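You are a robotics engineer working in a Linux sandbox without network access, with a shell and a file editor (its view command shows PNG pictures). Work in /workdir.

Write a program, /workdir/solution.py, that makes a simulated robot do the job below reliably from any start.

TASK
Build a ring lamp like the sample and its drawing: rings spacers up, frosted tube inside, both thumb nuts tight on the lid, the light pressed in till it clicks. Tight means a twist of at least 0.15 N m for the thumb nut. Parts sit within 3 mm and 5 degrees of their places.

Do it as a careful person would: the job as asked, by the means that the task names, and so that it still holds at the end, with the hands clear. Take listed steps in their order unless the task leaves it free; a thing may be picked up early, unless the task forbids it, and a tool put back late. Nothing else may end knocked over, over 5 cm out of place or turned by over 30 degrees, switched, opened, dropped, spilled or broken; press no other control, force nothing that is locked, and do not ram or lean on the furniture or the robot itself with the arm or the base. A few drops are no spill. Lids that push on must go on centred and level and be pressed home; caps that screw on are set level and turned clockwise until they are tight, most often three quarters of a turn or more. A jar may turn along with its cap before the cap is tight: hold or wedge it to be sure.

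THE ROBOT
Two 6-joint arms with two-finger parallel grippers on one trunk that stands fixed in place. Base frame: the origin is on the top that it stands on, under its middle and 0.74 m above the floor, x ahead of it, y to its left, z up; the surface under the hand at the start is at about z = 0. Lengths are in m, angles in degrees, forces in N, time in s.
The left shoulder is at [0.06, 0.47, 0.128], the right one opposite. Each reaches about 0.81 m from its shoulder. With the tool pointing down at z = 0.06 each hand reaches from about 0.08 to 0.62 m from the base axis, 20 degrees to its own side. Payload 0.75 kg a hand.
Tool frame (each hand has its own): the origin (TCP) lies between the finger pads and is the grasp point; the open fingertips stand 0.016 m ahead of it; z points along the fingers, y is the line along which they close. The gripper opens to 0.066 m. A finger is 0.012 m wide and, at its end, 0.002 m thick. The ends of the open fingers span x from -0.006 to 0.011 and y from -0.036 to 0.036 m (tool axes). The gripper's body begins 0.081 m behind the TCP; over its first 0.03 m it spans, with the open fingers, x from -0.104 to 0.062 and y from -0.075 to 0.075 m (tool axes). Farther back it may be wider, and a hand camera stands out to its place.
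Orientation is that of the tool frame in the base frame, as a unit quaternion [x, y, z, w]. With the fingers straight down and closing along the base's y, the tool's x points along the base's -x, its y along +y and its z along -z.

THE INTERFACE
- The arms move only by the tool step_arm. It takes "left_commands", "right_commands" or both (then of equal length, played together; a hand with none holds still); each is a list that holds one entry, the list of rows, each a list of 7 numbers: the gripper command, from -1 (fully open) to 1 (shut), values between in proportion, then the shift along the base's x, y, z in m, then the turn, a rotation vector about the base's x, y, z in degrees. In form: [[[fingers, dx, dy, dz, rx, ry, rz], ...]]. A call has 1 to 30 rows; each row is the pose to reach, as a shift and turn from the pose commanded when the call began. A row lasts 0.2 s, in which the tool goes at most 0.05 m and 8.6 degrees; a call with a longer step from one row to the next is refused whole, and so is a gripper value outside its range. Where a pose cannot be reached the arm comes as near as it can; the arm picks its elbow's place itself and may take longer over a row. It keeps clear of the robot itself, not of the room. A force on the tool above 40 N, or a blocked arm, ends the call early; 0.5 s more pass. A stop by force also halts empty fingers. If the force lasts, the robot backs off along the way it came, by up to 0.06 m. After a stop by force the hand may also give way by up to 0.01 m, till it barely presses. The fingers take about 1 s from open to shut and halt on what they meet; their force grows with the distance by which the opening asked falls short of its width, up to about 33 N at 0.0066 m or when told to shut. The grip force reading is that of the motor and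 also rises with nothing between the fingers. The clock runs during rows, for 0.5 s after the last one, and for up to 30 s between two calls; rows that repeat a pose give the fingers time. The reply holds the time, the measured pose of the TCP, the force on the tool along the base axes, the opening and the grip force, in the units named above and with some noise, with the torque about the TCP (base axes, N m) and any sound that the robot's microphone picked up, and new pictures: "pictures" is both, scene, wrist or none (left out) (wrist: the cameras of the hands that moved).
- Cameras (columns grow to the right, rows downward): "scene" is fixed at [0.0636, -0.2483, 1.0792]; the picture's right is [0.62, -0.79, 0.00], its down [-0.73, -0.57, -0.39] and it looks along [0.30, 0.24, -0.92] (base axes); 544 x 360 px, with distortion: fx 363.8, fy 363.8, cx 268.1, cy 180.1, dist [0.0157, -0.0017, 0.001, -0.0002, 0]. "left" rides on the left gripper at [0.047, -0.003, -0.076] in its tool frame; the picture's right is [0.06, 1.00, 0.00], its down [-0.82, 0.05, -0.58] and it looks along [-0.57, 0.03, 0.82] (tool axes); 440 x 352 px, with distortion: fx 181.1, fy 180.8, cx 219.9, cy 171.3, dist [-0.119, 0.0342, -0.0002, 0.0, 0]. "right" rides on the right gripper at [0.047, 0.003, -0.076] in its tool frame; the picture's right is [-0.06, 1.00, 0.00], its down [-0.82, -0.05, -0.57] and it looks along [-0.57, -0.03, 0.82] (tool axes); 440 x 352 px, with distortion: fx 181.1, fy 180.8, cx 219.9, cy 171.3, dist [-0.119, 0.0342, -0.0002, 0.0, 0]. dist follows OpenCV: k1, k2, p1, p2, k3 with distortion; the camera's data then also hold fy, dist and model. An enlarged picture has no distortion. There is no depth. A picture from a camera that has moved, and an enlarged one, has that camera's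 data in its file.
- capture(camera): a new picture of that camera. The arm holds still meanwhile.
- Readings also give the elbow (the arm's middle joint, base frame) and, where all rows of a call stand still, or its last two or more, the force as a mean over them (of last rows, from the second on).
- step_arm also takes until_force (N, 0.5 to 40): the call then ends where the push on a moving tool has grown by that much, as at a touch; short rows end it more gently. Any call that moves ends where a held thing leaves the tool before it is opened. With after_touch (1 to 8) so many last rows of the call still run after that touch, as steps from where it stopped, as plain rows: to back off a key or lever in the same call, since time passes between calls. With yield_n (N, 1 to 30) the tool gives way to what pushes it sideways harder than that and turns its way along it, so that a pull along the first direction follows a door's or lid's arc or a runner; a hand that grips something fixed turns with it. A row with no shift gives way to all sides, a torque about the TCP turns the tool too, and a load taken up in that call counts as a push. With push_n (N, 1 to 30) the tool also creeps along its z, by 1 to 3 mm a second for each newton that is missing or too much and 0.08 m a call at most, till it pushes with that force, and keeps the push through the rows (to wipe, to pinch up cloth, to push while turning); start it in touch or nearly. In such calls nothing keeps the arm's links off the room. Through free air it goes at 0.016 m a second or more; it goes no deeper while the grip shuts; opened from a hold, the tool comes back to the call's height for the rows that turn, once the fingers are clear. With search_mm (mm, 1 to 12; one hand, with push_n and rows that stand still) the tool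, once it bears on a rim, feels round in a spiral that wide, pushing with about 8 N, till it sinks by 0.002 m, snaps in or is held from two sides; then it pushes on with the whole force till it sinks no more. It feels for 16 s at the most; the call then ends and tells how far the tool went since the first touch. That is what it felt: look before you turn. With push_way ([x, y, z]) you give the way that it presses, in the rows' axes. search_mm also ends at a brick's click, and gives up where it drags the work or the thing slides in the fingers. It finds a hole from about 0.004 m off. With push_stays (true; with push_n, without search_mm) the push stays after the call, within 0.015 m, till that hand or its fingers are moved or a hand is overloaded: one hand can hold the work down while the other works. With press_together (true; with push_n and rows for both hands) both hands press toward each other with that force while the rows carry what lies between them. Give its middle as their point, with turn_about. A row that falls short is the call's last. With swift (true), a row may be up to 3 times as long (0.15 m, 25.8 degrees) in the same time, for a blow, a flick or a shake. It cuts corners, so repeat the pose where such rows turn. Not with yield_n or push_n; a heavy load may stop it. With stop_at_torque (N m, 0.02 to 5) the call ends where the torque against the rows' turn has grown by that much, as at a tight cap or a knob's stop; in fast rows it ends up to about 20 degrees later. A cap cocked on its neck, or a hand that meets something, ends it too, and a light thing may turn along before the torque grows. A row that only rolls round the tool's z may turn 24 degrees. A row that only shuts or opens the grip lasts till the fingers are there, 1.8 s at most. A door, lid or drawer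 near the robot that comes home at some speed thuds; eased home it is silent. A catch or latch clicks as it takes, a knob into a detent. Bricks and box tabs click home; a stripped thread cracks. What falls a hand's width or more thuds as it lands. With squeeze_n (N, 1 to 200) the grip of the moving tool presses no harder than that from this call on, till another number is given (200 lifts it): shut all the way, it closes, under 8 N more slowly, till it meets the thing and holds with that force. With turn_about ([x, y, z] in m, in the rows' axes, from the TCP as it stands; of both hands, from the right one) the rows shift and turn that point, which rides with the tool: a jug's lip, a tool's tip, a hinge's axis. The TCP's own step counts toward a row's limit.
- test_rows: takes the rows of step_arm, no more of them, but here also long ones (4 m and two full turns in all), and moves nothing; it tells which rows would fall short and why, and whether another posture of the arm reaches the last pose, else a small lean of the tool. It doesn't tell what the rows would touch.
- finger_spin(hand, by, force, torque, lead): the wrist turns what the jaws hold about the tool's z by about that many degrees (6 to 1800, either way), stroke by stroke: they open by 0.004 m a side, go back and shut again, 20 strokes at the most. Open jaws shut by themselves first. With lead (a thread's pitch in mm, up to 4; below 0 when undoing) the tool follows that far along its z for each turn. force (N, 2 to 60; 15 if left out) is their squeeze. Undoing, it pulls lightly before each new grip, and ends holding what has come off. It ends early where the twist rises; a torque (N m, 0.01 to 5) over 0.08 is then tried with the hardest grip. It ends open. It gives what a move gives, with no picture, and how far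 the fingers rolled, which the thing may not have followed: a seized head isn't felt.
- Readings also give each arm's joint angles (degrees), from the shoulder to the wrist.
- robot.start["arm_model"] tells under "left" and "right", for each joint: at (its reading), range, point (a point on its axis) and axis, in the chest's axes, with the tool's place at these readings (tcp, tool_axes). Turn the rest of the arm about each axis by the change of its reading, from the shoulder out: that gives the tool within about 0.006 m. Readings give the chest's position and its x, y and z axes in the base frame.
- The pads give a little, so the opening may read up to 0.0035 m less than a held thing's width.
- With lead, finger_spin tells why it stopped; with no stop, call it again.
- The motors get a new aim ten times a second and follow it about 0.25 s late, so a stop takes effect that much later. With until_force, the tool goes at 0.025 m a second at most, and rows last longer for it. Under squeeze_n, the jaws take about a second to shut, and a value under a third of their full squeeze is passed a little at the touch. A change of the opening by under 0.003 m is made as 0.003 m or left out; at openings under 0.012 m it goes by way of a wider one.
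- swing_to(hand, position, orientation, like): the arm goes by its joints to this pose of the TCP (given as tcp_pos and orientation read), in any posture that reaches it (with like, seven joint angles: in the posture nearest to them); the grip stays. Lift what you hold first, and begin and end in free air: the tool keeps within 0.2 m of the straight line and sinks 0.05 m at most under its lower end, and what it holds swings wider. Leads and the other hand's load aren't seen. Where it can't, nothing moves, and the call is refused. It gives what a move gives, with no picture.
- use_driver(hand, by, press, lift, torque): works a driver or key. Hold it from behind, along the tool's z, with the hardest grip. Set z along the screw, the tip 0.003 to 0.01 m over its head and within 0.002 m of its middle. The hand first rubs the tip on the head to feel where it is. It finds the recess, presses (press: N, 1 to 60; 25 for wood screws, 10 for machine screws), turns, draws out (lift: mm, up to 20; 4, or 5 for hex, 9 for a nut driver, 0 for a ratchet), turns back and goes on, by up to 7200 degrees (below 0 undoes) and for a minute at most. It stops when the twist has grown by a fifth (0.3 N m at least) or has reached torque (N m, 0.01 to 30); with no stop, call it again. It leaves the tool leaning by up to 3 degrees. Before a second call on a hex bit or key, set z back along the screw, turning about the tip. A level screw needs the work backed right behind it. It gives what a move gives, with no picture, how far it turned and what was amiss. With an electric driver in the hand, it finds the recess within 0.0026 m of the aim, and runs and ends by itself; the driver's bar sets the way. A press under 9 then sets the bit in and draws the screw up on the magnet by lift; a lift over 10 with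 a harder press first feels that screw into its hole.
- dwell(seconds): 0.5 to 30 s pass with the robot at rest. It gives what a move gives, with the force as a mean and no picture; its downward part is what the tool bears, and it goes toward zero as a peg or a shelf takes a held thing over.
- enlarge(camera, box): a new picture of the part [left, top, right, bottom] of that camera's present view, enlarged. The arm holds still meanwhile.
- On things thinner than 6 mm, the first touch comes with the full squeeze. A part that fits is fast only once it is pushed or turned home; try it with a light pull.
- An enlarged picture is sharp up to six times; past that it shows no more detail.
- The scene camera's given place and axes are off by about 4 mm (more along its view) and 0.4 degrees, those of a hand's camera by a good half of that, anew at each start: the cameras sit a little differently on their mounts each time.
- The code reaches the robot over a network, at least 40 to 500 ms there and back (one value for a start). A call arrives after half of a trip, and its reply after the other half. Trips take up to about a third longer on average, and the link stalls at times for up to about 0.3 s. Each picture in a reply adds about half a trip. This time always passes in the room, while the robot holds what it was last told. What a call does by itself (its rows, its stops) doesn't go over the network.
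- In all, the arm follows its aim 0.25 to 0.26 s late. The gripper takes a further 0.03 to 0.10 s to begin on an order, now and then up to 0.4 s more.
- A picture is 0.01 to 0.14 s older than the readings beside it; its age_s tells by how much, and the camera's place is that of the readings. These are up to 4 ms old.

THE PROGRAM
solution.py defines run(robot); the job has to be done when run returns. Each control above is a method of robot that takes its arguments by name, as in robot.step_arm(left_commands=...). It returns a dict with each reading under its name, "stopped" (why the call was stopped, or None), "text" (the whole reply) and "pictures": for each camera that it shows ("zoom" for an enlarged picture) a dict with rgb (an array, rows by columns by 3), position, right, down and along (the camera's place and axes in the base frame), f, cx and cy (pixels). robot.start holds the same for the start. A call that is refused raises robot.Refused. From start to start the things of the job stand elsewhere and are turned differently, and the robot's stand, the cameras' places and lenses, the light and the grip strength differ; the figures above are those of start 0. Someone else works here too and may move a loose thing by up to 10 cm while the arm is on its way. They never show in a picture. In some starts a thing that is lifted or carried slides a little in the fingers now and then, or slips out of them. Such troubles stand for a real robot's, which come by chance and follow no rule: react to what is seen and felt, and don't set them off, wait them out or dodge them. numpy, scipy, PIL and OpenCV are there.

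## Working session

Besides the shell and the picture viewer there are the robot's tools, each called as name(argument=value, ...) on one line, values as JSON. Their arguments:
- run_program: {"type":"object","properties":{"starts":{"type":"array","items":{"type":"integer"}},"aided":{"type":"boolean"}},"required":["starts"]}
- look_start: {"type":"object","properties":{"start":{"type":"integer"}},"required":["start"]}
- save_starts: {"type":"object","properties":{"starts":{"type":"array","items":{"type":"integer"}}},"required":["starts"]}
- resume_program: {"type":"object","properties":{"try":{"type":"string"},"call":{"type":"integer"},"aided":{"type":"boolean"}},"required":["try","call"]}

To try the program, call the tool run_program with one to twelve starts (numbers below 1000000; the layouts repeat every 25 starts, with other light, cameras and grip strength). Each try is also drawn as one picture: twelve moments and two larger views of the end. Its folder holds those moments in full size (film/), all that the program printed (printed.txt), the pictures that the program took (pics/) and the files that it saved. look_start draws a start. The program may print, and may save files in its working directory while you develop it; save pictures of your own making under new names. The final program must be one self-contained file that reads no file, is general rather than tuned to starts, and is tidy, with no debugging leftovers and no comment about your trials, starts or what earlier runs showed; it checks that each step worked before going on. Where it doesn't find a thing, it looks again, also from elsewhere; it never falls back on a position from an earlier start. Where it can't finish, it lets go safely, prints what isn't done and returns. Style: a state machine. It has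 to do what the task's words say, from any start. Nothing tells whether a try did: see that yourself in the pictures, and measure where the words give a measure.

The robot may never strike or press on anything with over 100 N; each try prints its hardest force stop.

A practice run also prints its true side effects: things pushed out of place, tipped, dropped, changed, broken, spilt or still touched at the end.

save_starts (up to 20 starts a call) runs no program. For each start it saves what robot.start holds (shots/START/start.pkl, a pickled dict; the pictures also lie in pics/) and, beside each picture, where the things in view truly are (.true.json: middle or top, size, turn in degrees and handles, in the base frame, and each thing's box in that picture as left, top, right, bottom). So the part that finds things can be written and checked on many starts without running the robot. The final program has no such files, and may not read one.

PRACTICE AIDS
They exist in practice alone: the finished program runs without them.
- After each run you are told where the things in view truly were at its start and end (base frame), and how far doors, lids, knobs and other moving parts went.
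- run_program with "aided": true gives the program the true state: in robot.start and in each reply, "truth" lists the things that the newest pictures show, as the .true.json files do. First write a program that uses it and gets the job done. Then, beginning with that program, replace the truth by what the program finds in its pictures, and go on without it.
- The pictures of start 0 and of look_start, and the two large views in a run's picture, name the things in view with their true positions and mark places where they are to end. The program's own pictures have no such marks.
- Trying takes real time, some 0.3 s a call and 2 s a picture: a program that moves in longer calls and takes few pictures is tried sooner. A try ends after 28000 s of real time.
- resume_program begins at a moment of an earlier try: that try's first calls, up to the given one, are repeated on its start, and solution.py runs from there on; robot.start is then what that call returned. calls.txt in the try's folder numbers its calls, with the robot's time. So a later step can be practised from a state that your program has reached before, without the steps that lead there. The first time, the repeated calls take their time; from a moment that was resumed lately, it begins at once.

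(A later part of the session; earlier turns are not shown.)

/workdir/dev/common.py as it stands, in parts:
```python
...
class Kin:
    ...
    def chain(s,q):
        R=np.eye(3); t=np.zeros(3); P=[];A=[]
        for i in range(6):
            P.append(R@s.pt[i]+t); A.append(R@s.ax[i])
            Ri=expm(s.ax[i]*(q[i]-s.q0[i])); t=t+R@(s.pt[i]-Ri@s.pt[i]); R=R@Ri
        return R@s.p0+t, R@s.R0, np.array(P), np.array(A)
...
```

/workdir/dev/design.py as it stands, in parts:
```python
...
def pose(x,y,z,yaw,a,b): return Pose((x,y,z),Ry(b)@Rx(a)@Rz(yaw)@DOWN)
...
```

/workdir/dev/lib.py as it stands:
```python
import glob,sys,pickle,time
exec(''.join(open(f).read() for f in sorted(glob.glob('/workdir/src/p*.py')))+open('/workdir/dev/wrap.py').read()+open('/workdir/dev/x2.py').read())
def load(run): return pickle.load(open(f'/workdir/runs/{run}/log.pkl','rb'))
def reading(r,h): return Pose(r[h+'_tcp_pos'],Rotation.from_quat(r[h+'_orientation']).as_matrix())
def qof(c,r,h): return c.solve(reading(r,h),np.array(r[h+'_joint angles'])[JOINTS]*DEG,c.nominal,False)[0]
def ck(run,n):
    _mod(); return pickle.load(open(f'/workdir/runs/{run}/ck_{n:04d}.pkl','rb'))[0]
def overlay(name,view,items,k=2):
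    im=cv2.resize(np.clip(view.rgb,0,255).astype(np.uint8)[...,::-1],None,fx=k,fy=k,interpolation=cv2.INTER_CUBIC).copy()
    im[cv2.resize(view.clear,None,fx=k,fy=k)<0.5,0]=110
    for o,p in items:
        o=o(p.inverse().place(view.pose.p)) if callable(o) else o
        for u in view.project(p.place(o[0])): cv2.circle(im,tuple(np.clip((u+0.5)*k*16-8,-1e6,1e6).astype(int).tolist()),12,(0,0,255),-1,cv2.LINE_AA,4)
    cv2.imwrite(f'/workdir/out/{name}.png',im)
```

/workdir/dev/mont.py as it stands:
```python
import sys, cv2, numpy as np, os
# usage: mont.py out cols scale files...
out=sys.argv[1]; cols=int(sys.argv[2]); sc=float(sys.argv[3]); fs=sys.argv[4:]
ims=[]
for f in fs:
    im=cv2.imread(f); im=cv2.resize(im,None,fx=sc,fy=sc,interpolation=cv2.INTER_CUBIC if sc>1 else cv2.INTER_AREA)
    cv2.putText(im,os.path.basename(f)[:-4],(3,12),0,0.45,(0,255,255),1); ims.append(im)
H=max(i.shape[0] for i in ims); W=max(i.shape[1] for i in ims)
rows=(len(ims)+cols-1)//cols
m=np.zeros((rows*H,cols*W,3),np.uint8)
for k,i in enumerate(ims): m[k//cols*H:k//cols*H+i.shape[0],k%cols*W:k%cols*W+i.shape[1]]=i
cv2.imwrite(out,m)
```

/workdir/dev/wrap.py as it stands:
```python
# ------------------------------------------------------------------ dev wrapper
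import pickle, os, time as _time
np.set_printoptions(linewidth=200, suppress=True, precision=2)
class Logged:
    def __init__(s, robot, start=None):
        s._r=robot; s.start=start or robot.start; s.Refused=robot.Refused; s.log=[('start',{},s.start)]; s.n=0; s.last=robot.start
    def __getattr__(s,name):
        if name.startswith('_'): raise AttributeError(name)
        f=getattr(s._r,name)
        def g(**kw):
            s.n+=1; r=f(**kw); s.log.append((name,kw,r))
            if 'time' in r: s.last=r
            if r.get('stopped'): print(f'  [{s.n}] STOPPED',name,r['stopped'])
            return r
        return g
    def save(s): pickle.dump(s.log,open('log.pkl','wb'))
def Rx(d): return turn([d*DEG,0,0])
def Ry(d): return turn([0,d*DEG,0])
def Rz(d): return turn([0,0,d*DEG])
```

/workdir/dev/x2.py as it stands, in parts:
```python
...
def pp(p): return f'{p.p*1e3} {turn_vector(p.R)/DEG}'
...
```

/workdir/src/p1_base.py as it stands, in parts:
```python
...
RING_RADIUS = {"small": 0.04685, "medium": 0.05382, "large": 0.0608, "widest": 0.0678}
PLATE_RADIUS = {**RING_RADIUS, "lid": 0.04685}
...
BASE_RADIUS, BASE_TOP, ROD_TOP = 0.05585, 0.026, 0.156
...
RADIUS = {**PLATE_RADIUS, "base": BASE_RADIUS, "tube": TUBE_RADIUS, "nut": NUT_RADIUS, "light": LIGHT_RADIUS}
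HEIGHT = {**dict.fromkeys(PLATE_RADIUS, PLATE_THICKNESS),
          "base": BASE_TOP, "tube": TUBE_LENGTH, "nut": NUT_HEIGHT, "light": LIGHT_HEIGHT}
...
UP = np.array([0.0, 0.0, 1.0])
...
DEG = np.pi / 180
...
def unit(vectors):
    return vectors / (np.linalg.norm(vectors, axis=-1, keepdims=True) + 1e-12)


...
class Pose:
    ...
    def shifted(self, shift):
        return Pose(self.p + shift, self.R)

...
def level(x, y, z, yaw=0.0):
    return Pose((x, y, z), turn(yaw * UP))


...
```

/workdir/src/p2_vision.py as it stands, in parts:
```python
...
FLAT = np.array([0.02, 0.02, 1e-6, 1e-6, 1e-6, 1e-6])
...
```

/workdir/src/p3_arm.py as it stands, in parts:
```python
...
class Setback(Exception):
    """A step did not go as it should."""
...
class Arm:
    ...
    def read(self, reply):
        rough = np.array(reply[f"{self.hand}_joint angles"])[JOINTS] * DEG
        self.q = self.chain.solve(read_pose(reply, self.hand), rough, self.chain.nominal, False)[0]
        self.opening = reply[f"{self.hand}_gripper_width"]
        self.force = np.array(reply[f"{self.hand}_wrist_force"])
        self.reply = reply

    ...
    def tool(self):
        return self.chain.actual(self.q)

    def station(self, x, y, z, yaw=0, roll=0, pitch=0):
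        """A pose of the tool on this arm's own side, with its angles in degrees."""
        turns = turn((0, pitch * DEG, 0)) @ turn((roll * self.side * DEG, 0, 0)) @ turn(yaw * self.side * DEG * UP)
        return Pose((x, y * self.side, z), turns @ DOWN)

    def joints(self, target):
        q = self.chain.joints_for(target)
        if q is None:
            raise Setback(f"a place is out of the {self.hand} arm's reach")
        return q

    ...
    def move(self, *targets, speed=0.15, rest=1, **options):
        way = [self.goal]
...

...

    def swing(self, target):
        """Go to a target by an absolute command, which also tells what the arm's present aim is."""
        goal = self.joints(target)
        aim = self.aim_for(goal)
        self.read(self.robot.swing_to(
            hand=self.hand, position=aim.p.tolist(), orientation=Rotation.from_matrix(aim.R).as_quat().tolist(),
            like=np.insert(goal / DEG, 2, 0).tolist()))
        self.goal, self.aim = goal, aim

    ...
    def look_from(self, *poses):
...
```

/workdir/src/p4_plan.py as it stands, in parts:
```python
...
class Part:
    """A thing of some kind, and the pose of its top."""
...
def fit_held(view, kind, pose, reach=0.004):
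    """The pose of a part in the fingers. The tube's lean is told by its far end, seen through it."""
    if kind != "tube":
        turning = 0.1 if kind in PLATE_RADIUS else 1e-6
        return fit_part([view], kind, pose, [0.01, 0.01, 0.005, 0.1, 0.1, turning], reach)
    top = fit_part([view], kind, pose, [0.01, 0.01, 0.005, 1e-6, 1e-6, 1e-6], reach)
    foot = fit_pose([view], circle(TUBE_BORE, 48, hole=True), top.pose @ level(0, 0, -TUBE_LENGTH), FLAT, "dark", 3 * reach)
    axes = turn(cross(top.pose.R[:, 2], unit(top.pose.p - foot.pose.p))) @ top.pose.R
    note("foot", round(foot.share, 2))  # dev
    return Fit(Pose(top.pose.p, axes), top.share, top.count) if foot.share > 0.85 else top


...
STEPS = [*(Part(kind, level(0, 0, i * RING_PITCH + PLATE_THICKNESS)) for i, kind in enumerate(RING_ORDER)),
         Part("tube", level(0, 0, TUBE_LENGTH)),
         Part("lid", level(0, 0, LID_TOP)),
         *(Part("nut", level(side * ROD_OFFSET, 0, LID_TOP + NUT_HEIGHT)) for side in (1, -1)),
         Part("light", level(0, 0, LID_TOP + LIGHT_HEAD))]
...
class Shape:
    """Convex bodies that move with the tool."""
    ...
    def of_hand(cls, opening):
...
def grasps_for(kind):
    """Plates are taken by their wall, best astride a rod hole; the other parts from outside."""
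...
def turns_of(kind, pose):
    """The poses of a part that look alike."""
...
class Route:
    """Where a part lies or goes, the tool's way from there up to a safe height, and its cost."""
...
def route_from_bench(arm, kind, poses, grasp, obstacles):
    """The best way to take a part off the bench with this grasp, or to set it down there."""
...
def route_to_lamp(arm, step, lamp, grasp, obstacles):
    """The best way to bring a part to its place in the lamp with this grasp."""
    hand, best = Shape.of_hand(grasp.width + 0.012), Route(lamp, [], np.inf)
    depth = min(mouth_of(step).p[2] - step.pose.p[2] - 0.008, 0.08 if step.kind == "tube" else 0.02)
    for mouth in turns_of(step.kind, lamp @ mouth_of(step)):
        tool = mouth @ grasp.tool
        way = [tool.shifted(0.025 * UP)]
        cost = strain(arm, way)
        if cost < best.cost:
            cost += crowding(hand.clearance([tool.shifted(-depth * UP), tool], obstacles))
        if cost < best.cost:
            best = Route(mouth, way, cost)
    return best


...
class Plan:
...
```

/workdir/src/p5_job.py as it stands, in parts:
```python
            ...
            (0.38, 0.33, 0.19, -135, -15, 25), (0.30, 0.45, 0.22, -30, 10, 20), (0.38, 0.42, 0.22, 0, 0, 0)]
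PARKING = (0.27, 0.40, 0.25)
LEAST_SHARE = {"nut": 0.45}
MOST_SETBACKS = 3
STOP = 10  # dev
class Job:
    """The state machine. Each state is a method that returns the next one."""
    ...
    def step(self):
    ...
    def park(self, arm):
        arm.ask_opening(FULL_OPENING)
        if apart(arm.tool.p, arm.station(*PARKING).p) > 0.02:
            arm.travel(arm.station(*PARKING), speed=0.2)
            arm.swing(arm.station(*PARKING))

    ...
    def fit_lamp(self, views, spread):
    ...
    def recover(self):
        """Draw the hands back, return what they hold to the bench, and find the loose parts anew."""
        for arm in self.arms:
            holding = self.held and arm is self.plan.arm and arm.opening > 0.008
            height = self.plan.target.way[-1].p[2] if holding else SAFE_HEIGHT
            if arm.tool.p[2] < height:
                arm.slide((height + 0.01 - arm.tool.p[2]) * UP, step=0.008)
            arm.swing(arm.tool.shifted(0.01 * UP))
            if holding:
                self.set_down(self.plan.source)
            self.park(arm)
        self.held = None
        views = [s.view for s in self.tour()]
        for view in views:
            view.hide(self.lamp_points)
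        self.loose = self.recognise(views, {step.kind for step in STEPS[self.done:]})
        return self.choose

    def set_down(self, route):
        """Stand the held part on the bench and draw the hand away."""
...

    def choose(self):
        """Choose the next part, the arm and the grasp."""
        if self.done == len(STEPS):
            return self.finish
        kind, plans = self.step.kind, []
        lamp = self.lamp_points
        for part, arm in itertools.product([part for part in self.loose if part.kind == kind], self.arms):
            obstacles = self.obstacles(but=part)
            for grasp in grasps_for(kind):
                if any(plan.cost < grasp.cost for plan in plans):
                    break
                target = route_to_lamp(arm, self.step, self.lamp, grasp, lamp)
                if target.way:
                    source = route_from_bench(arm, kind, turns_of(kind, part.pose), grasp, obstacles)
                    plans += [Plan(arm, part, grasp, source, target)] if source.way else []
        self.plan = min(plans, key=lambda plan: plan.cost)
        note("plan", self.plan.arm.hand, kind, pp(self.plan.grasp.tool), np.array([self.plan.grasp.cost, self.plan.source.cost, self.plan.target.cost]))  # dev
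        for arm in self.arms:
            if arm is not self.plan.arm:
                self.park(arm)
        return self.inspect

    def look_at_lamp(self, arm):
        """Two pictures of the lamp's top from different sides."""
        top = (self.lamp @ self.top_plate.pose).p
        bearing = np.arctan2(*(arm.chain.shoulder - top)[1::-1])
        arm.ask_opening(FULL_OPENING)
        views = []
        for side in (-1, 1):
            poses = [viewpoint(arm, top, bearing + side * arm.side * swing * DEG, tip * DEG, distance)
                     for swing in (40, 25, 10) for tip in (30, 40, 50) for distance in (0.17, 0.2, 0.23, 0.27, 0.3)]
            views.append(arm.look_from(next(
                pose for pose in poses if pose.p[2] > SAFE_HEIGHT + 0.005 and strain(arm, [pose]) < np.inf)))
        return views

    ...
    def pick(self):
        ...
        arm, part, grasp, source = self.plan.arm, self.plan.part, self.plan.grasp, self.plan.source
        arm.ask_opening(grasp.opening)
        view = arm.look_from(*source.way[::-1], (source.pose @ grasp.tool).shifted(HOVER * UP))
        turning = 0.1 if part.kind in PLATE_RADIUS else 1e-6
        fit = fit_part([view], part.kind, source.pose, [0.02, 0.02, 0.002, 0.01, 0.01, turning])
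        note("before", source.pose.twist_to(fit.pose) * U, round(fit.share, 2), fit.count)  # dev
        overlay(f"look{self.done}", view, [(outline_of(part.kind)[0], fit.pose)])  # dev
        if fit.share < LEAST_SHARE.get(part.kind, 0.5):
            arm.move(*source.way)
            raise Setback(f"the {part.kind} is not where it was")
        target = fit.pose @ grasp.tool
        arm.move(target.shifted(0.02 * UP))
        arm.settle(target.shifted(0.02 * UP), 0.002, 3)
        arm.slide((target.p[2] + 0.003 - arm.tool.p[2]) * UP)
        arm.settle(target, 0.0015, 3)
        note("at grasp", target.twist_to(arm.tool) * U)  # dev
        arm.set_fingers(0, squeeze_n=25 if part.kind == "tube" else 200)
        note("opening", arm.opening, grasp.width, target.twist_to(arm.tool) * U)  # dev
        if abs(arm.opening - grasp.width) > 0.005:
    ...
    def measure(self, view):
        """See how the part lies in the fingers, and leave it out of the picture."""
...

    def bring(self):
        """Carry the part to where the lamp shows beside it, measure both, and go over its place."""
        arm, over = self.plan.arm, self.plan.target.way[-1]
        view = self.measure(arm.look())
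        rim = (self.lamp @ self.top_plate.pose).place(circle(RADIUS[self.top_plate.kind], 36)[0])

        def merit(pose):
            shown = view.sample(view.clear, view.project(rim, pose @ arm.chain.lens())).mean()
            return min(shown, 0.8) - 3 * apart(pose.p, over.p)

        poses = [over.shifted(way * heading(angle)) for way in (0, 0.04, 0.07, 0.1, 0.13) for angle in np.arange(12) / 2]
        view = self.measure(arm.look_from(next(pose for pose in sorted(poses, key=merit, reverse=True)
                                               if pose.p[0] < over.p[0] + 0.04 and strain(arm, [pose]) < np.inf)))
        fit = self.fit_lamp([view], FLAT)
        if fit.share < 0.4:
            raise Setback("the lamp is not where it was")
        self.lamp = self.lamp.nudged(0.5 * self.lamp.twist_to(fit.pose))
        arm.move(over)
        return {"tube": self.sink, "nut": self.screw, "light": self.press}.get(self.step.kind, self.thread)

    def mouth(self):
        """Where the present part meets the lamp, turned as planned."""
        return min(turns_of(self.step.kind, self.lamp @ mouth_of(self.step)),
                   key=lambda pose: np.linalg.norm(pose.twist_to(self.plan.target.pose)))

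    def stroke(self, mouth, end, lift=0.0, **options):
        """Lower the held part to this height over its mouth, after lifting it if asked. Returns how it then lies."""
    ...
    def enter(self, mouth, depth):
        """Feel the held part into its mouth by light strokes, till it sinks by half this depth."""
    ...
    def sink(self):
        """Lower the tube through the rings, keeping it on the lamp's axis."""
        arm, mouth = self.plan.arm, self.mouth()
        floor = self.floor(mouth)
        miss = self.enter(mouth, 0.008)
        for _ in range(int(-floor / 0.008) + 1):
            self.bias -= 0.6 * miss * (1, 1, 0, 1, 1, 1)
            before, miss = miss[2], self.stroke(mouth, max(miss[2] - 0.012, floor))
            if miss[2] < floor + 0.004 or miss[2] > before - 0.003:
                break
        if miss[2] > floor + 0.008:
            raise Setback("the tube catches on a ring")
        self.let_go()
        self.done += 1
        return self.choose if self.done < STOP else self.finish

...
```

run_program(starts=[8,2,5], aided=true)

```text
start 8: the program ran to its end; ended at 368 s after 101 calls; force stops 0; side effects: rl ring1 is still touched; picture: runs/022_start8/film.png
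truly, at the start (base frame, m): lamp base middle [0.368, 0.035, 0.078], turned -92.0 degrees; frosted tube middle [0.41, -0.469, 0.055], turned -96.0 degrees; lamp lid middle [0.236, 0.474, 0.005], turned -13.0 degrees; small lamp ring middle [0.189, -0.142, 0.007], turned -75.0 degrees; medium lamp ring middle [0.275, 0.33, 0.007], turned -130.0 degrees; large lamp ring middle [0.452, -0.139, 0.007], turned -71.0 degrees; widest lamp ring middle [0.43, 0.2, 0.007], turned -20.0 degrees; widest lamp ring middle [0.259, -0.305, 0.007], turned -95.0 degrees; large lamp ring middle [0.44, 0.404, 0.007], turned -41.0 degrees; medium lamp ring middle [0.548, -0.32, 0.007], turned -108.0 degrees; small lamp ring middle [0.22, 0.175, 0.007], turned -161.0 degrees; thumb nut middle [0.192, 0.061, 0.008], turned -129.0 degrees; thumb nut middle [0.24, -0.044, 0.008], turned -79.0 degrees; lamp light middle [0.477, -0.015, 0.018], turned -75.0 degrees
truly, at the end (base frame, m): lamp base middle [0.368, 0.035, 0.078], turned -92.0 degrees; frosted tube middle [0.41, -0.469, 0.055], turned -96.0 degrees; lamp lid middle [0.236, 0.474, 0.005], turned -13.0 degrees; small lamp ring middle [0.189, -0.142, 0.007], turned -75.0 degrees; medium lamp ring middle [0.381, 0.001, 0.194], turned -93.0 degrees; large lamp ring middle [0.452, -0.139, 0.007], turned -71.0 degrees; widest lamp ring middle [0.43, 0.2, 0.007], turned -20.0 degrees; widest lamp ring middle [0.259, -0.305, 0.007], turned -95.0 degrees; large lamp ring middle [0.44, 0.404, 0.007], turned -41.0 degrees; medium lamp ring middle [0.548, -0.32, 0.007], turned -108.0 degrees; small lamp ring middle [0.368, 0.035, 0.033], turned 88.0 degrees; thumb nut middle [0.192, 0.061, 0.008], turned -129.0 degrees; thumb nut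 middle [0.24, -0.044, 0.008], turned -79.0 degrees; large engraved plate middle [0.195, -0.78, 0.064], turned -90.0 degrees; large drilled plate middle [0.327, -0.78, 0.057], turned -90.0 degrees
Setback: the small is not where it was
Setback: the lamp is not where it was
Setback: a place is out of the left arm's reach
Setback: a place is out of the left arm's reach
cpu 43

start 2: the program ran to its end; ended at 1113 s after 312 calls; force stops 0; side effects: rl ring4 is still touched; picture: runs/022_start2/film.png
truly, at the start (base frame, m): lamp base middle [0.355, 0.026, 0.078], turned -92.0 degrees; frosted tube middle [0.324, -0.315, 0.055], turned -77.0 degrees; lamp lid middle [0.383, 0.465, 0.005], turned 25.0 degrees; small lamp ring middle [0.278, -0.151, 0.007], turned -86.0 degrees; medium lamp ring middle [0.194, 0.343, 0.007], turned -99.0 degrees; large lamp ring middle [0.428, -0.151, 0.007], turned -76.0 degrees; widest lamp ring middle [0.427, 0.197, 0.007], turned -13.0 degrees; widest lamp ring middle [0.165, -0.299, 0.007], turned -97.0 degrees; large lamp ring middle [0.448, 0.374, 0.007], turned -47.0 degrees; medium lamp ring middle [0.491, -0.314, 0.007], turned -103.0 degrees; small lamp ring middle [0.259, 0.21, 0.007], turned -166.0 degrees; thumb nut middle [0.197, 0.091, 0.008], turned -94.0 degrees; thumb nut middle [0.196, 0.017, 0.008], turned -73.0 degrees; lamp light middle [0.473, 0.046, 0.018], turned -63.0 degrees
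truly, at the end (base frame, m): lamp base middle [0.355, 0.026, 0.078], turned -92.0 degrees; frosted tube middle [0.324, -0.315, 0.055], turned -77.0 degrees; lamp lid middle [0.381, 0.467, 0.005], turned 24.0 degrees; small lamp ring middle [0.278, -0.151, 0.007], turned -86.0 degrees; large lamp ring middle [0.43, -0.15, 0.007], turned -76.0 degrees; widest lamp ring middle [0.355, 0.027, 0.075], turned -92.0 degrees; widest lamp ring middle [0.355, 0.023, 0.192], turned 88.0 degrees; medium lamp ring middle [0.491, -0.314, 0.007], turned -103.0 degrees; thumb nut middle [0.197, 0.091, 0.008], turned -94.0 degrees; thumb nut middle [0.196, 0.017, 0.008], turned -73.0 degrees; lamp light middle [0.473, 0.046, 0.018], turned -63.0 degrees
Setback: the lamp is not where it was
Setback: the lamp is not where it was
Setback: the lamp is not where it was
Setback: the lamp is not where it was
cpu 81

start 5: the program ran to its end; ended at 1279 s after 357 calls; force stops 0; side effects: rl tube is still touched; picture: runs/022_start5/film.png
truly, at the start (base frame, m): lamp base middle [0.345, 0.033, 0.078], turned -87.0 degrees; frosted tube middle [0.323, -0.328, 0.055], turned -110.0 degrees; lamp lid middle [0.229, 0.497, 0.005], turned 14.0 degrees; small lamp ring middle [0.179, -0.105, 0.007], turned -37.0 degrees; medium lamp ring middle [0.25, 0.33, 0.007], turned -127.0 degrees; large lamp ring middle [0.424, -0.157, 0.007], turned -79.0 degrees; widest lamp ring middle [0.43, 0.2, 0.007], turned -20.0 degrees; widest lamp ring middle [0.188, -0.295, 0.007], turned -84.0 degrees; large lamp ring middle [0.458, 0.369, 0.007], turned -43.0 degrees; medium lamp ring middle [0.533, -0.331, 0.007], turned -116.0 degrees; small lamp ring middle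 [0.276, 0.19, 0.007], turned -173.0 degrees; thumb nut middle [0.197, 0.057, 0.008], turned -117.0 degrees; thumb nut middle [0.242, 0.025, 0.008], turned -87.0 degrees; lamp light middle [0.477, -0.044, 0.018], turned -89.0 degrees
truly, at the end (base frame, m): lamp base middle [0.345, 0.033, 0.078], turned -87.0 degrees; frosted tube middle [0.345, 0.032, 0.111], turned -176.0 degrees; lamp lid middle [0.229, 0.497, 0.005], turned 14.0 degrees; small lamp ring middle [0.345, 0.032, 0.131], turned -88.0 degrees; large lamp ring middle [0.345, 0.032, 0.103], turned -87.0 degrees; widest lamp ring middle [0.345, 0.033, 0.075], turned -88.0 degrees; widest lamp ring middle [0.345, 0.033, 0.089], turned 93.0 degrees; medium lamp ring middle [0.345, 0.032, 0.117], turned -88.0 degrees; thumb nut middle [0.197, 0.057, 0.008], turned -117.0 degrees; thumb nut middle [0.242, 0.025, 0.008], turned -87.0 degrees; lamp light middle [0.477, -0.044, 0.018], turned -89.0 degrees
Setback: the medium is not where it was
  [157] STOPPED step_arm stopped in row 9 (right hand): the held thing left the tool; the commanded pose is now the measured one
Setback: the right arm stopped: stopped in row 9 (right hand): the held thing left the tool; the commanded pose is now the measured one
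Setback: the tube catches on a ring
Setback: the tube catches on a ring
cpu 85
```

```bash
cd /workdir && grep -v seen runs/022_start5/notes.txt | cut -c1-150 | sed -n '/step 8 choose/,$p' | head -70; grep -hE "lamp |top |SETBACK" runs/022_start8/notes.txt runs/022_start2/notes.txt | cut -c1-120; ls runs/022_start8/*lamp* runs/022_start2/*lamp*
```

```text
[272] t=983 step 8 choose
    plan right tube [ 0.    4.   -1.14] [ 110.4  -110.4    29.58] [0.   0.06 0.53]
[275] t=997 step 8 inspect
    lamp [-0.25  0.34  0.    0.   -0.    0.12] 0.74 210
    top small [-0.17 -0.15  0.45 -0.07 -0.11 -0.01] 0.79 183
[277] t=1009 step 8 pick
    before [-0.06 -0.11  1.92  0.   -0.01 -0.  ] 0.96 92
    at grasp [ 0.11  0.03  0.09 -0.19  0.22 -0.11]
    opening 0.0462 0.0478 [-0.07  0.02 -0.71  0.09  0.1   0.18]
[285] t=1029 step 8 bring
    foot 0.73
    in hand [ 0.52 -0.36 -2.99  0.    0.   -0.  ] 0.89 59
    foot 0.81
    in hand [ 0.   -0.01  0.05  0.   -0.    0.  ] 0.98 65
    lamp [ 0.1  -0.77 -0.    0.    0.   -0.  ] 0.76 110
[288] t=1040 step 8 sink
    stroke 9.0 0 [-1.13  1.31  9.29 -0.15 -0.26 -0.15] [0. 0. 0. 0. 0. 0.] [4.7 8.3 3.6]
    stroke 9.0 14 [-1.02  0.19 12.75  0.1   0.01  0.28] [ 1.01 -1.18 -0.26  0.13  0.24  0.13] [2.8 4.8 4.3]
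    stroke -8.0 0 [-0.7  -0.43  0.35  1.1  -0.1  -0.28] [ 1.63 -1.3  -2.51  0.07  0.23 -0.04] [3.6 5.4 9.7]
    stroke -8.0 20 [ 1.13  0.12 -6.54 -0.34 -0.05  0.13] [ 2.05 -1.04 -2.51 -0.59  0.3   0.13] [3.2 4.  2.6]
    stroke -18.5 0 [  1.43  -0.04 -22.95  -0.82   0.31   0.04] [ 1.37 -1.11 -2.51 -0.38  0.33  0.05] [4.8 8.7 3.3]
    stroke -35.0 0 [  0.59  -0.24 -27.11   0.79  -0.45  -0.14] [ 0.51 -1.09 -2.51  0.11  0.14  0.03] [3.6 6.5 7.5]
    stroke -39.1 0 [  0.64   0.11 -27.22   1.22  -0.56  -0.18] [ 0.15 -0.95 -2.51 -0.37  0.42  0.12] [ 3.9  5.2 10.2]
    SETBACK the tube catches on a ring
[295] t=1056 step 8 recover
[335] t=1204 step 8 choose
    plan right tube [ 0.    4.   -1.14] [ 110.4  -110.4    29.58] [0.   0.06 0.53]
[335] t=1204 step 8 inspect
    lamp [-0.25 -0.79  0.   -0.    0.    0.15] 0.78 221
    top small [-0.11 -0.32  0.42 -0.03  0.17 -0.01] 0.8 189
[337] t=1228 step 8 pick
    before [-0.16  0.1   1.8  -0.01  0.02 -0.  ] 0.96 92
    at grasp [ 0.14  0.07  0.07  0.03 -0.12  0.05]
    opening 0.0459 0.0478 [-0.48  0.08 -0.77 -0.02  0.15  0.07]
[345] t=1248 step 8 bring
    foot 0.65
    in hand [ 0.05 -0.04 -0.61 -0.   -0.    0.  ] 0.89 57
    foot 0.94
    in hand [ 0.01 -0.01 -0.01  0.01 -0.02  0.  ] 0.94 60
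    lamp [-0.22 -0.31 -0.   -0.   -0.   -0.  ] 0.75 106
[348] t=1259 step 8 sink
    stroke 9.0 0 [-1.35  1.84  7.85 -0.25 -0.2   0.01] [0. 0. 0. 0. 0. 0.] [4.8 9.  4.1]
    stroke 9.0 14 [-0.15  0.5   8.51  0.03  0.22 -0.13] [ 1.22 -1.66  1.04  0.23  0.18 -0.01] [4.2 9.1 4.9]
    stroke -8.0 0 [ -0.49   0.66 -12.58  -0.39   0.47   0.37] [ 1.31 -1.96  1.33  0.21  0.05  0.07] [ 5.5 11.6  3.8]
    stroke -24.6 0 [  1.5   -0.52 -28.45  -0.16   0.05  -0.44] [ 1.6  -2.35  1.33  0.44 -0.23 -0.15] [5.9 9.8 3.3]
    stroke -40.4 0 [  0.45  -0.85 -44.77  -0.18   0.1   -0.2 ] [ 0.7  -2.04  1.33  0.53 -0.27  0.11] [5.6 9.3 1.6]
    stroke -56.8 0 [  0.38   0.16 -56.27   0.28  -0.06   0.1 ] [ 0.43 -1.53  1.33  0.64 -0.33  0.24] [4.1 7.1 2.2]
    stroke -68.3 0 [  0.18  -0.71 -66.76   0.41  -0.25  -0.02] [ 0.2  -1.63  1.33  0.48 -0.29  0.18] [3.8 6.1 1.3]
    stroke -78.8 0 [  0.34  -0.96 -74.24   0.57  -0.3    0.  ] [ 0.09 -1.2   1.33  0.23 -0.14  0.19] [3.1 4.6 1.9]
    stroke -86.0 0 [ -0.25  -0.95 -75.96   0.48  -0.26   0.17] [-0.11 -0.62  1.33 -0.11  0.04  0.19] [-0.1  0.4  2.3]
    SETBACK the tube catches on a ring
    lamp [ 0.05  0.11 -0.    0.    0.   -0.46] 0.76 324
    top base [ 0.02 -0.12 -0.62 -0.17  0.18  0.21] 0.75 316
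    SETBACK the small is not where it was
    lamp [-0.02 -0.21  0.   -0.    0.    0.36] 0.77 328
    top base [-0.03 -0.    0.09 -0.02  0.21  0.14] 0.73 310
    lamp [-0.06 -0.28 -0.   -0.   -0.    0.  ] 0.74 114
    lamp [ 0.19 -0.16  0.   -0.    0.   -0.74] 0.8 161
    top small [-0.41  0.34  2.64 -0.25 -0.04 -0.  ] 0.52 125
    lamp [-6.91 -5.92 -0.    0.    0.    0.  ] 0.29 18
    SETBACK the lamp is not where it was
    SETBACK a place is out of the left arm's reach
    SETBACK a place is out of the left arm's reach
    lamp [-0.55 -0.07 -0.    0.    0.    0.38] 0.81 343
    top base [-0.01  0.06 -0.65  0.17  0.07  0.14] 0.8 338
    lamp [ 1.68  0.49  0.    0.    0.   -0.  ] 0.85 142
    lamp [-0.04 -0.49  0.    0.    0.    0.64] 0.73 151
    top small [-0.82  0.45  1.76 -2.59  0.68 -0.01] 0.47 112
    lamp [ 0.28  1.61  0.   -0.    0.   -0.  ] 0.91 69
    lamp [-0.32 -0.25  0.    0.   -0.   -0.78] 0.76 305
    top medium [-0.02  0.02  0.41 -0.31  0.1  -0.01] 0.77 185
    lamp [0. 0. 0. 0. 0. 0.] 0.0 0
    SETBACK the lamp is not where it was
    lamp [-0.86 -0.11  0.    0.   -0.   -0.33] 0.74 291
    top medium [ 0.15  0.08  0.13 -0.12  0.28 -0.  ] 0.83 200
    lamp [ 2.27  0.3   0.    0.    0.   -0.  ] 0.88 30
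    lamp [-0.77 -0.45 -0.    0.    0.   -0.42] 0.76 313
    top large [ 0.01  0.36  0.01 -0.38  0.12  0.02] 0.81 194
    lamp [ 0.38  1.16  0.    0.   -0.    0.  ] 0.89 17
    lamp [ 0.17 -0.16  0.    0.   -0.    0.59] 0.75 320
    top widest [-0.1   0.21  0.28  0.24 -0.3   0.04] 0.79 180
    lamp [0. 0. 0. 0. 0. 0.] 0.0 0
    SETBACK the lamp is not where it was
    lamp [ 0.22 -0.    0.    0.   -0.    0.36] 0.75 317
    top widest [-0.15  0.3   0.12  0.34 -0.31  0.05] 0.78 177
    lamp [0. 0. 0. 0. 0. 0.] 0.0 0
    SETBACK the lamp is not where it was
    lamp [-0.07  0.1   0.    0.    0.   -0.17] 0.72 305
    top widest [-0.18  0.37 -0.24  0.61 -0.57  0.05] 0.77 176
    lamp [0. 0. 0. 0. 0. 0.] 0.0 0
    SETBACK the lamp is not where it was
runs/022_start2/o0032_lamp0_0.jpg
runs/022_start2/o0032_lamp0_1.jpg
runs/022_start2/o0042_lamp0_0.jpg
runs/022_start2/o0051_lamp1_0.jpg
runs/022_start2/o0051_lamp1_1.jpg
runs/022_start2/o0062_lamp1_0.jpg
runs/022_start2/o0074_lamp2_0.jpg
runs/022_start2/o0074_lamp2_1.jpg
runs/022_start2/o0084_lamp2_0.jpg
runs/022_start2/o0124_lamp2_0.jpg
runs/022_start2/o0124_lamp2_1.jpg
runs/022_start2/o0137_lamp2_0.jpg
runs/022_start2/o0171_lamp3_0.jpg
runs/022_start2/o0171_lamp3_1.jpg
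runs/022_start2/o0182_lamp3_0.jpg
runs/022_start2/o0193_lamp4_0.jpg
runs/022_start2/o0193_lamp4_1.jpg
runs/022_start2/o0205_lamp4_0.jpg
runs/022_start2/o0246_lamp4_0.jpg
runs/022_start2/o0246_lamp4_1.jpg
runs/022_start2/o0258_lamp4_0.jpg
runs/022_start2/o0300_lamp4_0.jpg
runs/022_start2/o0300_lamp4_1.jpg
runs/022_start2/o0312_lamp4_0.jpg
runs/022_start8/o0032_lamp0_0.jpg
runs/022_start8/o0032_lamp0_1.jpg
runs/022_start8/o0069_lamp0_0.jpg
runs/022_start8/o0069_lamp0_1.jpg
runs/022_start8/o0080_lamp0_0.jpg
runs/022_start8/o0089_lamp1_0.jpg
runs/022_start8/o0089_lamp1_1.jpg
runs/022_start8/o0101_lamp1_0.jpg
```

```bash
cd /workdir && python dev/mont.py out/z.png 4 0.55 runs/022_start8/o0101_lamp1_0.jpg runs/022_start2/o00{42_lamp0,62_lamp1,84_lamp2}_0.jpg runs/022_start2/o0{137_lamp2,182_lamp3,205_lamp4}_0.jpg runs/022_start5/o028[67]_held8.jpg runs/022_start5/o034[67]_held8.jpg; python - <<'E'
import pickle
log=pickle.load(open('/workdir/runs/022_start5/log.pkl','rb'))
for i in list(range(288,296))+list(range(348,358)):
    r=log[i][2]; print(i,[(t['centre'],t['tilt'],t['foot_top_z']) for t in r['truth'] if 'tube' in t['name']])
print([(t['name'][:6],t['centre']) for t in r['truth'] if 'ring' in t['name'] or 'base' in t['name']])
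E
```

```text
288 [([0.343, 0.033, 0.213], 2, [0.157, 0.268])]
289 [([0.345, 0.036, 0.196], 1, [0.14, 0.252])]
290 [([0.345, 0.035, 0.199], 2, [0.144, 0.255])]
291 [([0.345, 0.035, 0.187], 2, [0.131, 0.243])]
292 [([0.347, 0.034, 0.18], 1, [0.125, 0.235])]
293 [([0.347, 0.033, 0.164], 0, [0.109, 0.219])]
294 [([0.346, 0.034, 0.16], 1, [0.104, 0.215])]
295 [([0.347, 0.035, 0.16], 1, [0.104, 0.215])]
348 [([0.342, 0.032, 0.216], 0, [0.16, 0.271])]
349 [([0.344, 0.034, 0.195], 0, [0.139, 0.25])]
350 [([0.345, 0.033, 0.195], 0, [0.14, 0.25])]
351 [([0.344, 0.033, 0.174], 1, [0.119, 0.229])]
352 [([0.346, 0.032, 0.158], 0, [0.103, 0.213])]
353 [([0.345, 0.032, 0.142], 0, [0.087, 0.197])]
354 [([0.345, 0.033, 0.13], 0, [0.075, 0.186])]
355 [([0.345, 0.032, 0.12], 0, [0.065, 0.175])]
356 [([0.346, 0.032, 0.112], 1, [0.057, 0.168])]
357 [([0.345, 0.032, 0.111], 1, [0.055, 0.166])]
[('lamp b', [0.345, 0.033, 0.078]), ('small ', [0.345, 0.032, 0.131]), ('medium', [0.345, 0.033, 0.047]), ('large ', [0.345, 0.032, 0.103]), ('widest', [0.345, 0.033, 0.075]), ('widest', [0.345, 0.033, 0.089]), ('large ', [0.345, 0.033, 0.061]), ('medium', [0.345, 0.032, 0.117]), ('small ', [0.345, 0.032, 0.033])]
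```

View /workdir/out/z.png

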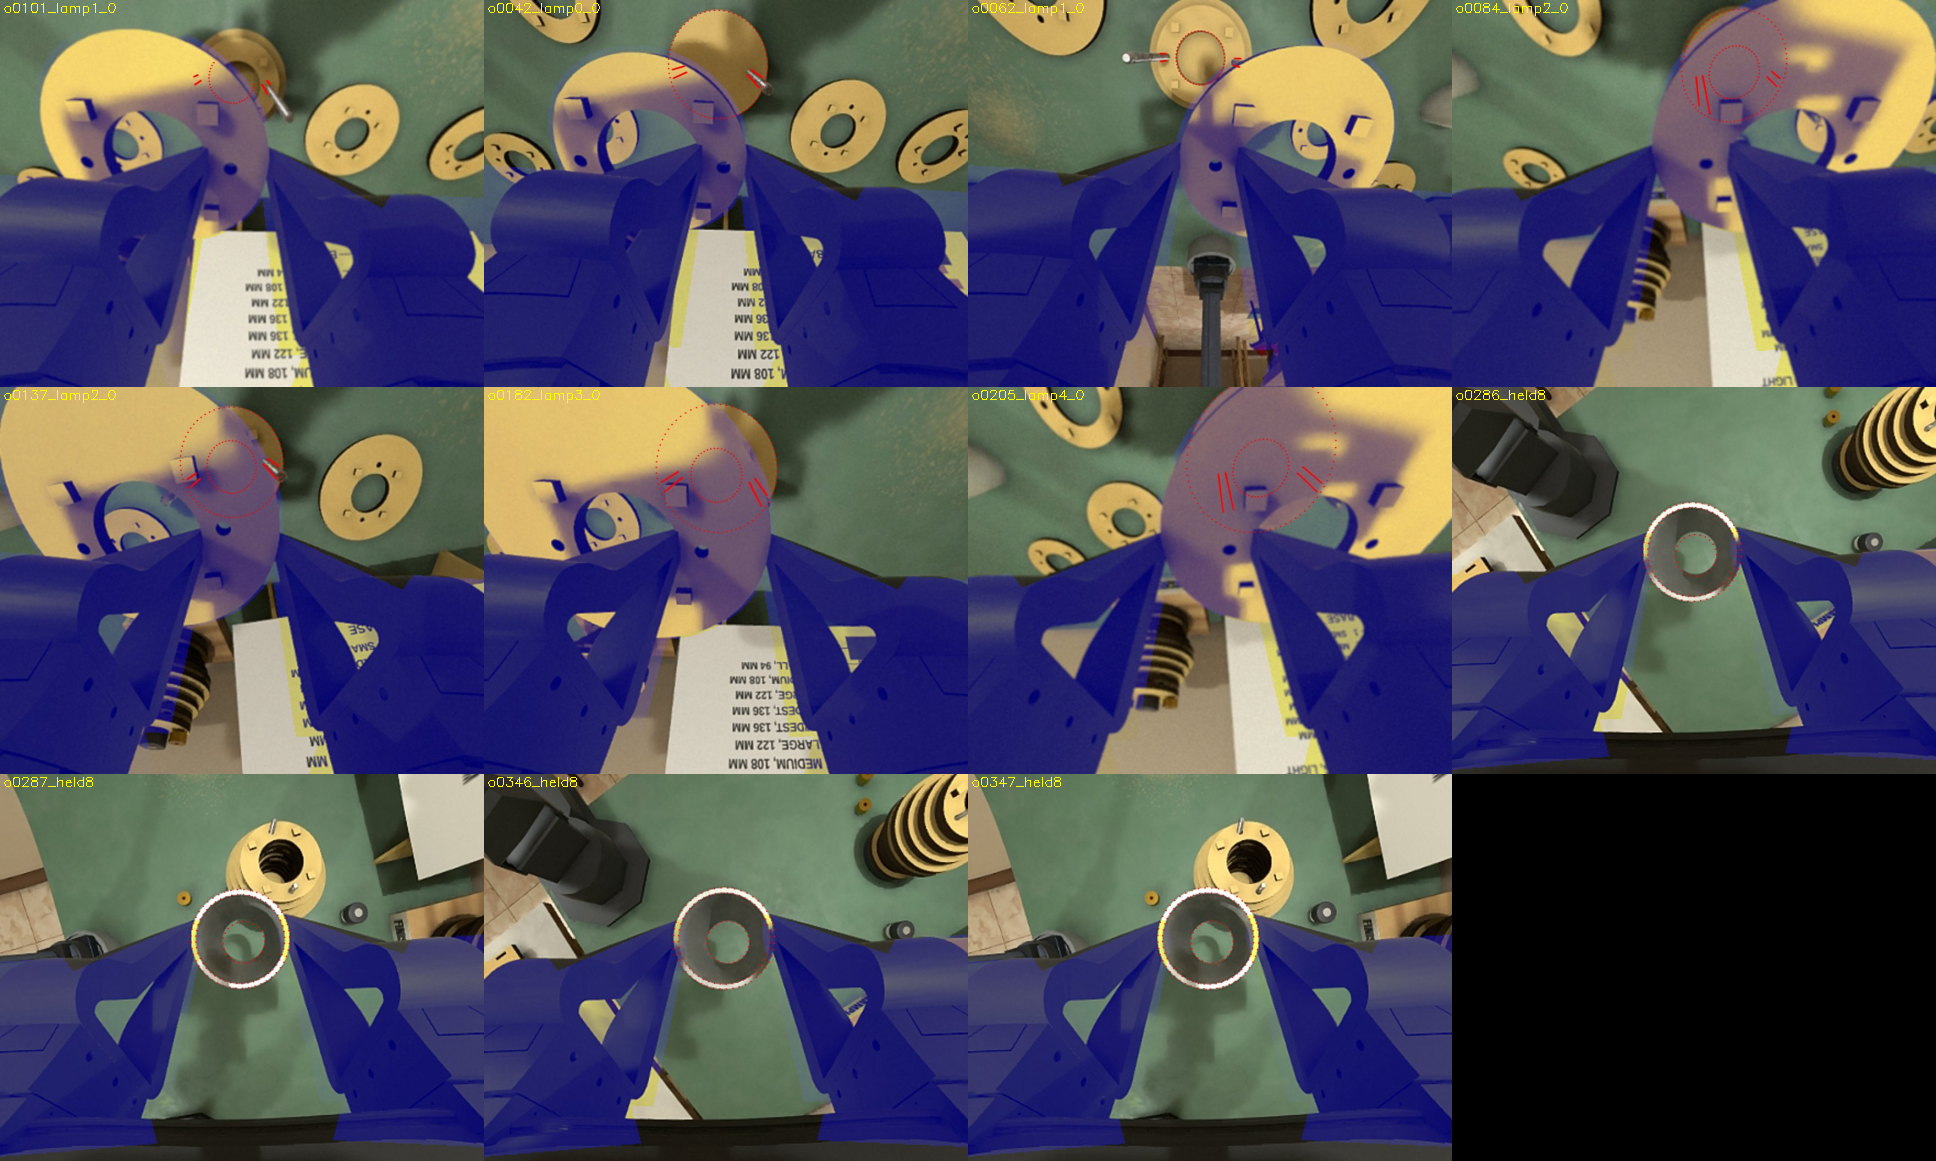

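```bash
cd /workdir && python - <<'E'
p='/workdir/src/p5_job.py'; s=open(p).read()
a=s.index('    def choose(self):'); b=s.index('    def look_at_lamp(self')
s=s[:a]+'''    def best_plan(self, parts, destination, skip=None):
        """The cheapest way to take one of these parts to where destination(arm, grasp) leads, or None."""
        plans = []
        for part, arm in itertools.product(parts, self.arms):
            obstacles = self.obstacles(but=skip or part)
            for grasp in grasps_for(part.kind):
                if any(plan.cost < grasp.cost for plan in plans):
                    break
                source = route_from_bench(arm, part.kind, turns_of(part.kind, part.pose), grasp, obstacles)
                target = destination(arm, grasp) if source.way else source
                plans += [Plan(arm, part, grasp, source, target)] if target.way else []
        return min(plans, key=lambda plan: plan.cost, default=None)

    def choose(self):
        """Choose the next part, the arm and the grasp. A part that lies badly is first moved to a better spot."""
        if self.done == len(STEPS):
            return self.finish
        kind, lamp, bench = self.step.kind, self.lamp_points, self.obstacles()
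        parts = [part for part in self.loose if part.kind == kind]
        if not parts:
            raise Setback(f"no {kind} is to be seen")

        def to_lamp(arm, grasp):
            return route_to_lamp(arm, self.step, self.lamp, grasp, lamp)

        self.plan = self.best_plan(parts, to_lamp)
        for x, y in SPOTS:
            spot = Part(kind, level(x, y, HEIGHT[kind]))
            free = np.hypot(*(bench - spot.pose.p).T[:2]).min() > RADIUS[kind] + 0.03
            if not self.plan and free and self.best_plan([spot], to_lamp):
                self.plan = self.best_plan(parts, lambda arm, grasp: route_from_bench(
                    arm, kind, turns_of(kind, spot.pose), grasp, bench))
        if not self.plan:
            raise Setback(f"the {kind} lies where no hand can take it")
        note("plan", self.plan.arm.hand, kind, pp(self.plan.grasp.tool), self.plan.target.pose.p, np.array([self.plan.grasp.cost, self.plan.source.cost, self.plan.target.cost]))  # dev
        for arm in self.arms:
            if arm is not self.plan.arm:
                self.park(arm)
        return self.inspect

'''+s[b:]
s=s.replace("PARKING = (0.27, 0.40, 0.25)\n","PARKING = (0.27, 0.40, 0.25)\nSPOTS = [(0.19, 0.0), (0.19, 0.06), (0.19, -0.06), (0.32, 0.22), (0.32, -0.22), (0.2, 0.2), (0.2, -0.2), (0.36, 0.38), (0.36, -0.38)]\n")
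a=s.index('    def bring(self):'); b=s.index('    def mouth(self):')
s=s[:a]+'''    def shift(self):
        """Set the part down on its better spot."""
        arm, route = self.plan.arm, self.plan.target
        self.measure(arm.look_from(route.way[-1]))
        self.set_down(route)
        self.loose.append(Part(self.plan.part.kind, route.pose))
        return self.choose

    def bring(self):
        """Carry the part over its place and measure it in the hand, with the lamp where that shows beside it."""
        arm, kind, over = self.plan.arm, self.step.kind, self.plan.target.way[-1]
        if kind in PLATE_RADIUS:
            self.measure(arm.look_from(over))
            return self.thread
        back = 0.11 if kind == "tube" else 0
        view = self.measure(arm.look_from(over.shifted(back * unit((arm.chain.shoulder - over.p) * (1, 1, 0)))))
        fit = self.fit_lamp([view], FLAT)
        if fit.share > 0.5 and fit.count > 30:
            self.lamp = fit.pose
        arm.move(over)
        return {"tube": self.sink, "nut": self.screw, "light": self.press}[kind]

'''+s[b:]
s=s.replace('''        arm.move(*source.way)
        return self.bring
''','''        arm.move(*source.way)
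        return self.bring if self.plan.target.pose.p[2] > ROD_TOP else self.shift
''')
s=s.replace("arm.swing(arm.tool.shifted(0.01 * UP))","arm.swing(arm.goal)").replace("arm.swing(arm.station(*PARKING))","arm.swing(arm.joints(arm.station(*PARKING)))")
s=s.replace('''            before, miss = miss[2], self.stroke(mouth, max(miss[2] - 0.012, floor))
            if miss[2] < floor + 0.004 or miss[2] > before - 0.003:
                break
        if miss[2] > floor + 0.008:''','''            aim = max(min(aim - 0.01, miss[2] - 0.012), floor - 0.006)
            miss = self.stroke(mouth, aim)
            if miss[2] < floor + 0.004 or miss[2] > aim + 0.018 or aim < floor - 0.005:
                break
        if miss[2] > -0.06:''').replace('''        miss = self.enter(mouth, 0.008)
        for _ in range(int(-floor / 0.008) + 1):''','''        miss, aim = self.enter(mouth, 0.008), -0.008
        while True:''')
open(p,'w').write(s)
p='/workdir/src/p3_arm.py'; s=open(p).read()
s=s.replace('''    def swing(self, target):
        """Go to a target by an absolute command, which also tells what the arm's present aim is."""
        goal = self.joints(target)
''','''    def swing(self, goal):
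        """Go to joint angles by an absolute command, which also tells what the arm's present aim is."""
''')
open(p,'w').write(s)
p='/workdir/src/p4_plan.py'; s=open(p).read()
s=s.replace("foot.share > 0.85","foot.share > 0.55")
s=s.replace('''    hand, best = Shape.of_hand(grasp.width + 0.012), Route(lamp, [], np.inf)
''','''    hand, best = Shape.of_hand(grasp.width + 0.012), Route(lamp, [], np.inf)
    if step.kind == "nut" and grasp.tool.tilt > 12 * DEG:
        return best
''')
open(p,'w').write(s)
E
cat > dev/tp.py <<'E'
__name__='x'; exec(open('/workdir/dev/lib.py').read())
import json
KIND={'lamp base':'base','frosted tube':'tube','lamp lid':'lid','thumb nut':'nut','lamp light':'light',**{k+' lamp ring':k for k in RING_RADIUS}}
class R: pass
def job_for(s):
    r=R(); r.start=pickle.load(open(f'shots/{s}/start.pkl','rb')); j=Job(r); j.park=lambda a:None
    for t in json.load(open(f'shots/{s}/pics/000_scene.true.json'))['things']:
        if t['name'] not in KIND: continue
        k=KIND[t['name']]; p=level(*t['centre'][:2],HEIGHT[k],t['yaw']*DEG)
        if k=='base': j.lamp=p@level(0,0,0,np.pi)
        else: j.loose.append(Part(k,p))
    return j
def note(*a): pass
if len(sys.argv)>2:
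  first=int(sys.argv[1])
  for s in map(int,sys.argv[2:]):
    j=job_for(s); out=[]; t=time.time()
    for i in range(len(STEPS)):
        j.done=i
        if i<first: j.loose.remove([p for p in j.loose if p.kind==STEPS[i].kind][0]); continue
        try:
          while 1:
            j.choose(); P=j.plan; g=P.grasp.tool; aside=P.target.pose.p[2]<0.15
            out.append(f"{P.arm.hand[0]}{P.part.kind[:3]}{'>' if aside else ''} {np.arctan2(g.p[1],g.p[0])/DEG*(i<10 and i!=8):.0f}/{np.arcsin(g.R[2,0])/DEG:.0f} {P.source.cost:.1f} {P.target.cost:.1f}"); j.loose.remove(P.part)
            if not aside: break
            j.loose.append(Part(P.part.kind,P.target.pose))
        except Setback: p=[p for p in j.loose if p.kind==STEPS[i].kind][0]; out.append('XXX'+STEPS[i].kind+str((p.pose.p[:2]*1e3).round())); j.loose.remove(p)
    print(s,round(time.time()-t),(j.lamp.p[:2]*1e3).round(),' | '.join(out),flush=True)
E
(python dev/tp.py 10 $(seq 0 12) > out/a.txt &  python dev/tp.py 10 $(seq 13 24) > out/b.txt; wait); cat out/a.txt out/b.txt
```

```text
0 50 [351.   8.] lnut -0/0 0.1 0.3 | rnut -0/-5 0.0 0.3 | XXXlight[494.  55.]
1 10 [322.   8.] lnut -0/-5 0.0 0.2 | rnut -0/-10 0.2 0.3 | llig -0/-5 0.3 0.3
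2 48 [355.  26.] lnut -0/0 0.0 0.2 | rnut -0/-5 0.0 0.6 | XXXlight[473.  46.]
3 47 [358.  23.] lnut -0/0 0.0 0.2 | rnut -0/-5 0.0 0.5 | XXXlight[509.  28.]
4 54 [359.   9.] lnut -0/-5 0.0 0.3 | rnut 0/10 0.3 0.5 | XXXlight[481.   9.]
5 25 [345.  33.] lnut -0/0 0.0 0.2 | lnut> 0/20 0.6 0.2 | rnut -0/-10 0.0 0.3 | rlig -0/-15 0.5 0.6
6 47 [351.  23.] lnut -0/0 0.0 0.2 | rnut -0/-5 0.0 0.5 | XXXlight[500.  50.]
7 55 [360.   2.] lnut -0/-5 0.0 0.3 | rnut -0/-5 0.7 0.3 | XXXlight[490. -23.]
8 51 [368.  35.] lnut -0/0 0.0 0.2 | rnut -0/-10 0.0 0.5 | XXXlight[477. -15.]
9 70 [351.   9.] lnut -0/0 0.0 0.2 | rnut> 0/20 0.6 0.2 | rnut -0/-5 0.0 0.3 | XXXlight[477.  47.]
10 26 [362.  35.] lnut -0/0 0.0 0.2 | lnut> 0/20 0.5 0.2 | rnut -0/-10 0.0 0.5 | rlig -0/-15 0.1 1.2
11 46 [364.  21.] lnut -0/0 0.0 0.2 | rnut 0/10 0.6 0.6 | XXXlight[486.  31.]
12 16 [356.   5.] lnut -0/-5 0.0 0.3 | rnut -0/-5 0.1 0.3 | rlig -0/-35 1.3 0.5
13 71 [356.  27.] lnut -0/0 0.0 0.2 | lnut> 0/20 0.7 0.2 | rnut -0/-5 0.0 0.6 | XXXlight[464.  43.]
14 58 [349.  24.] lnut -0/-10 0.7 0.3 | lnut> 0/20 0.7 0.2 | rnut -0/-5 0.0 0.4 | XXXlight[477.  -9.]
15 29 [335.  30.] lnut 0/10 0.8 0.4 | lnut> 0/20 0.3 0.2 | rnut -0/-5 0.0 0.4 | llig -0/-25 0.8 0.4
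16 66 [326.  19.] lnut -0/0 0.1 0.2 | lnut 0/10 0.3 0.7 | XXXlight[426.  43.]
17 36 [329.  21.] lnut -0/0 0.1 0.2 | rnut> 0/20 0.9 0.0 | rnut -0/-5 0.0 0.3 | rlig 0/20 0.2 0.5
18 59 [358.   2.] lnut 0/5 0.1 0.4 | rnut 0/10 2.0 0.5 | XXXlight[479.  22.]
19 45 [345.  21.] lnut -0/0 0.0 0.2 | rnut -0/-10 0.1 0.3 | XXXlight[494.  -3.]
20 32 [328.  31.] lnut -0/0 0.0 0.2 | lnut> 0/20 0.2 0.2 | rnut -0/-5 0.0 0.3 | rlig -0/-15 0.3 0.4
21 12 [343.  30.] lnut 0/5 0.1 0.3 | rnut -0/-10 1.1 0.4 | rlig -0/-15 0.6 0.5
22 9 [325.   2.] lnut -0/0 0.1 0.2 | rnut -0/-5 0.3 0.2 | llig 0/10 0.4 0.5
23 10 [320.  11.] lnut -0/0 0.0 0.2 | rnut 0/10 0.4 0.5 | rlig -0/-40 1.7 0.4
24 75 [364.   4.] lnut -0/-5 0.0 0.3 | lnut> 0/15 0.6 0.1 | rnut -0/-5 0.0 0.3 | XXXlight[472.  33.]
```

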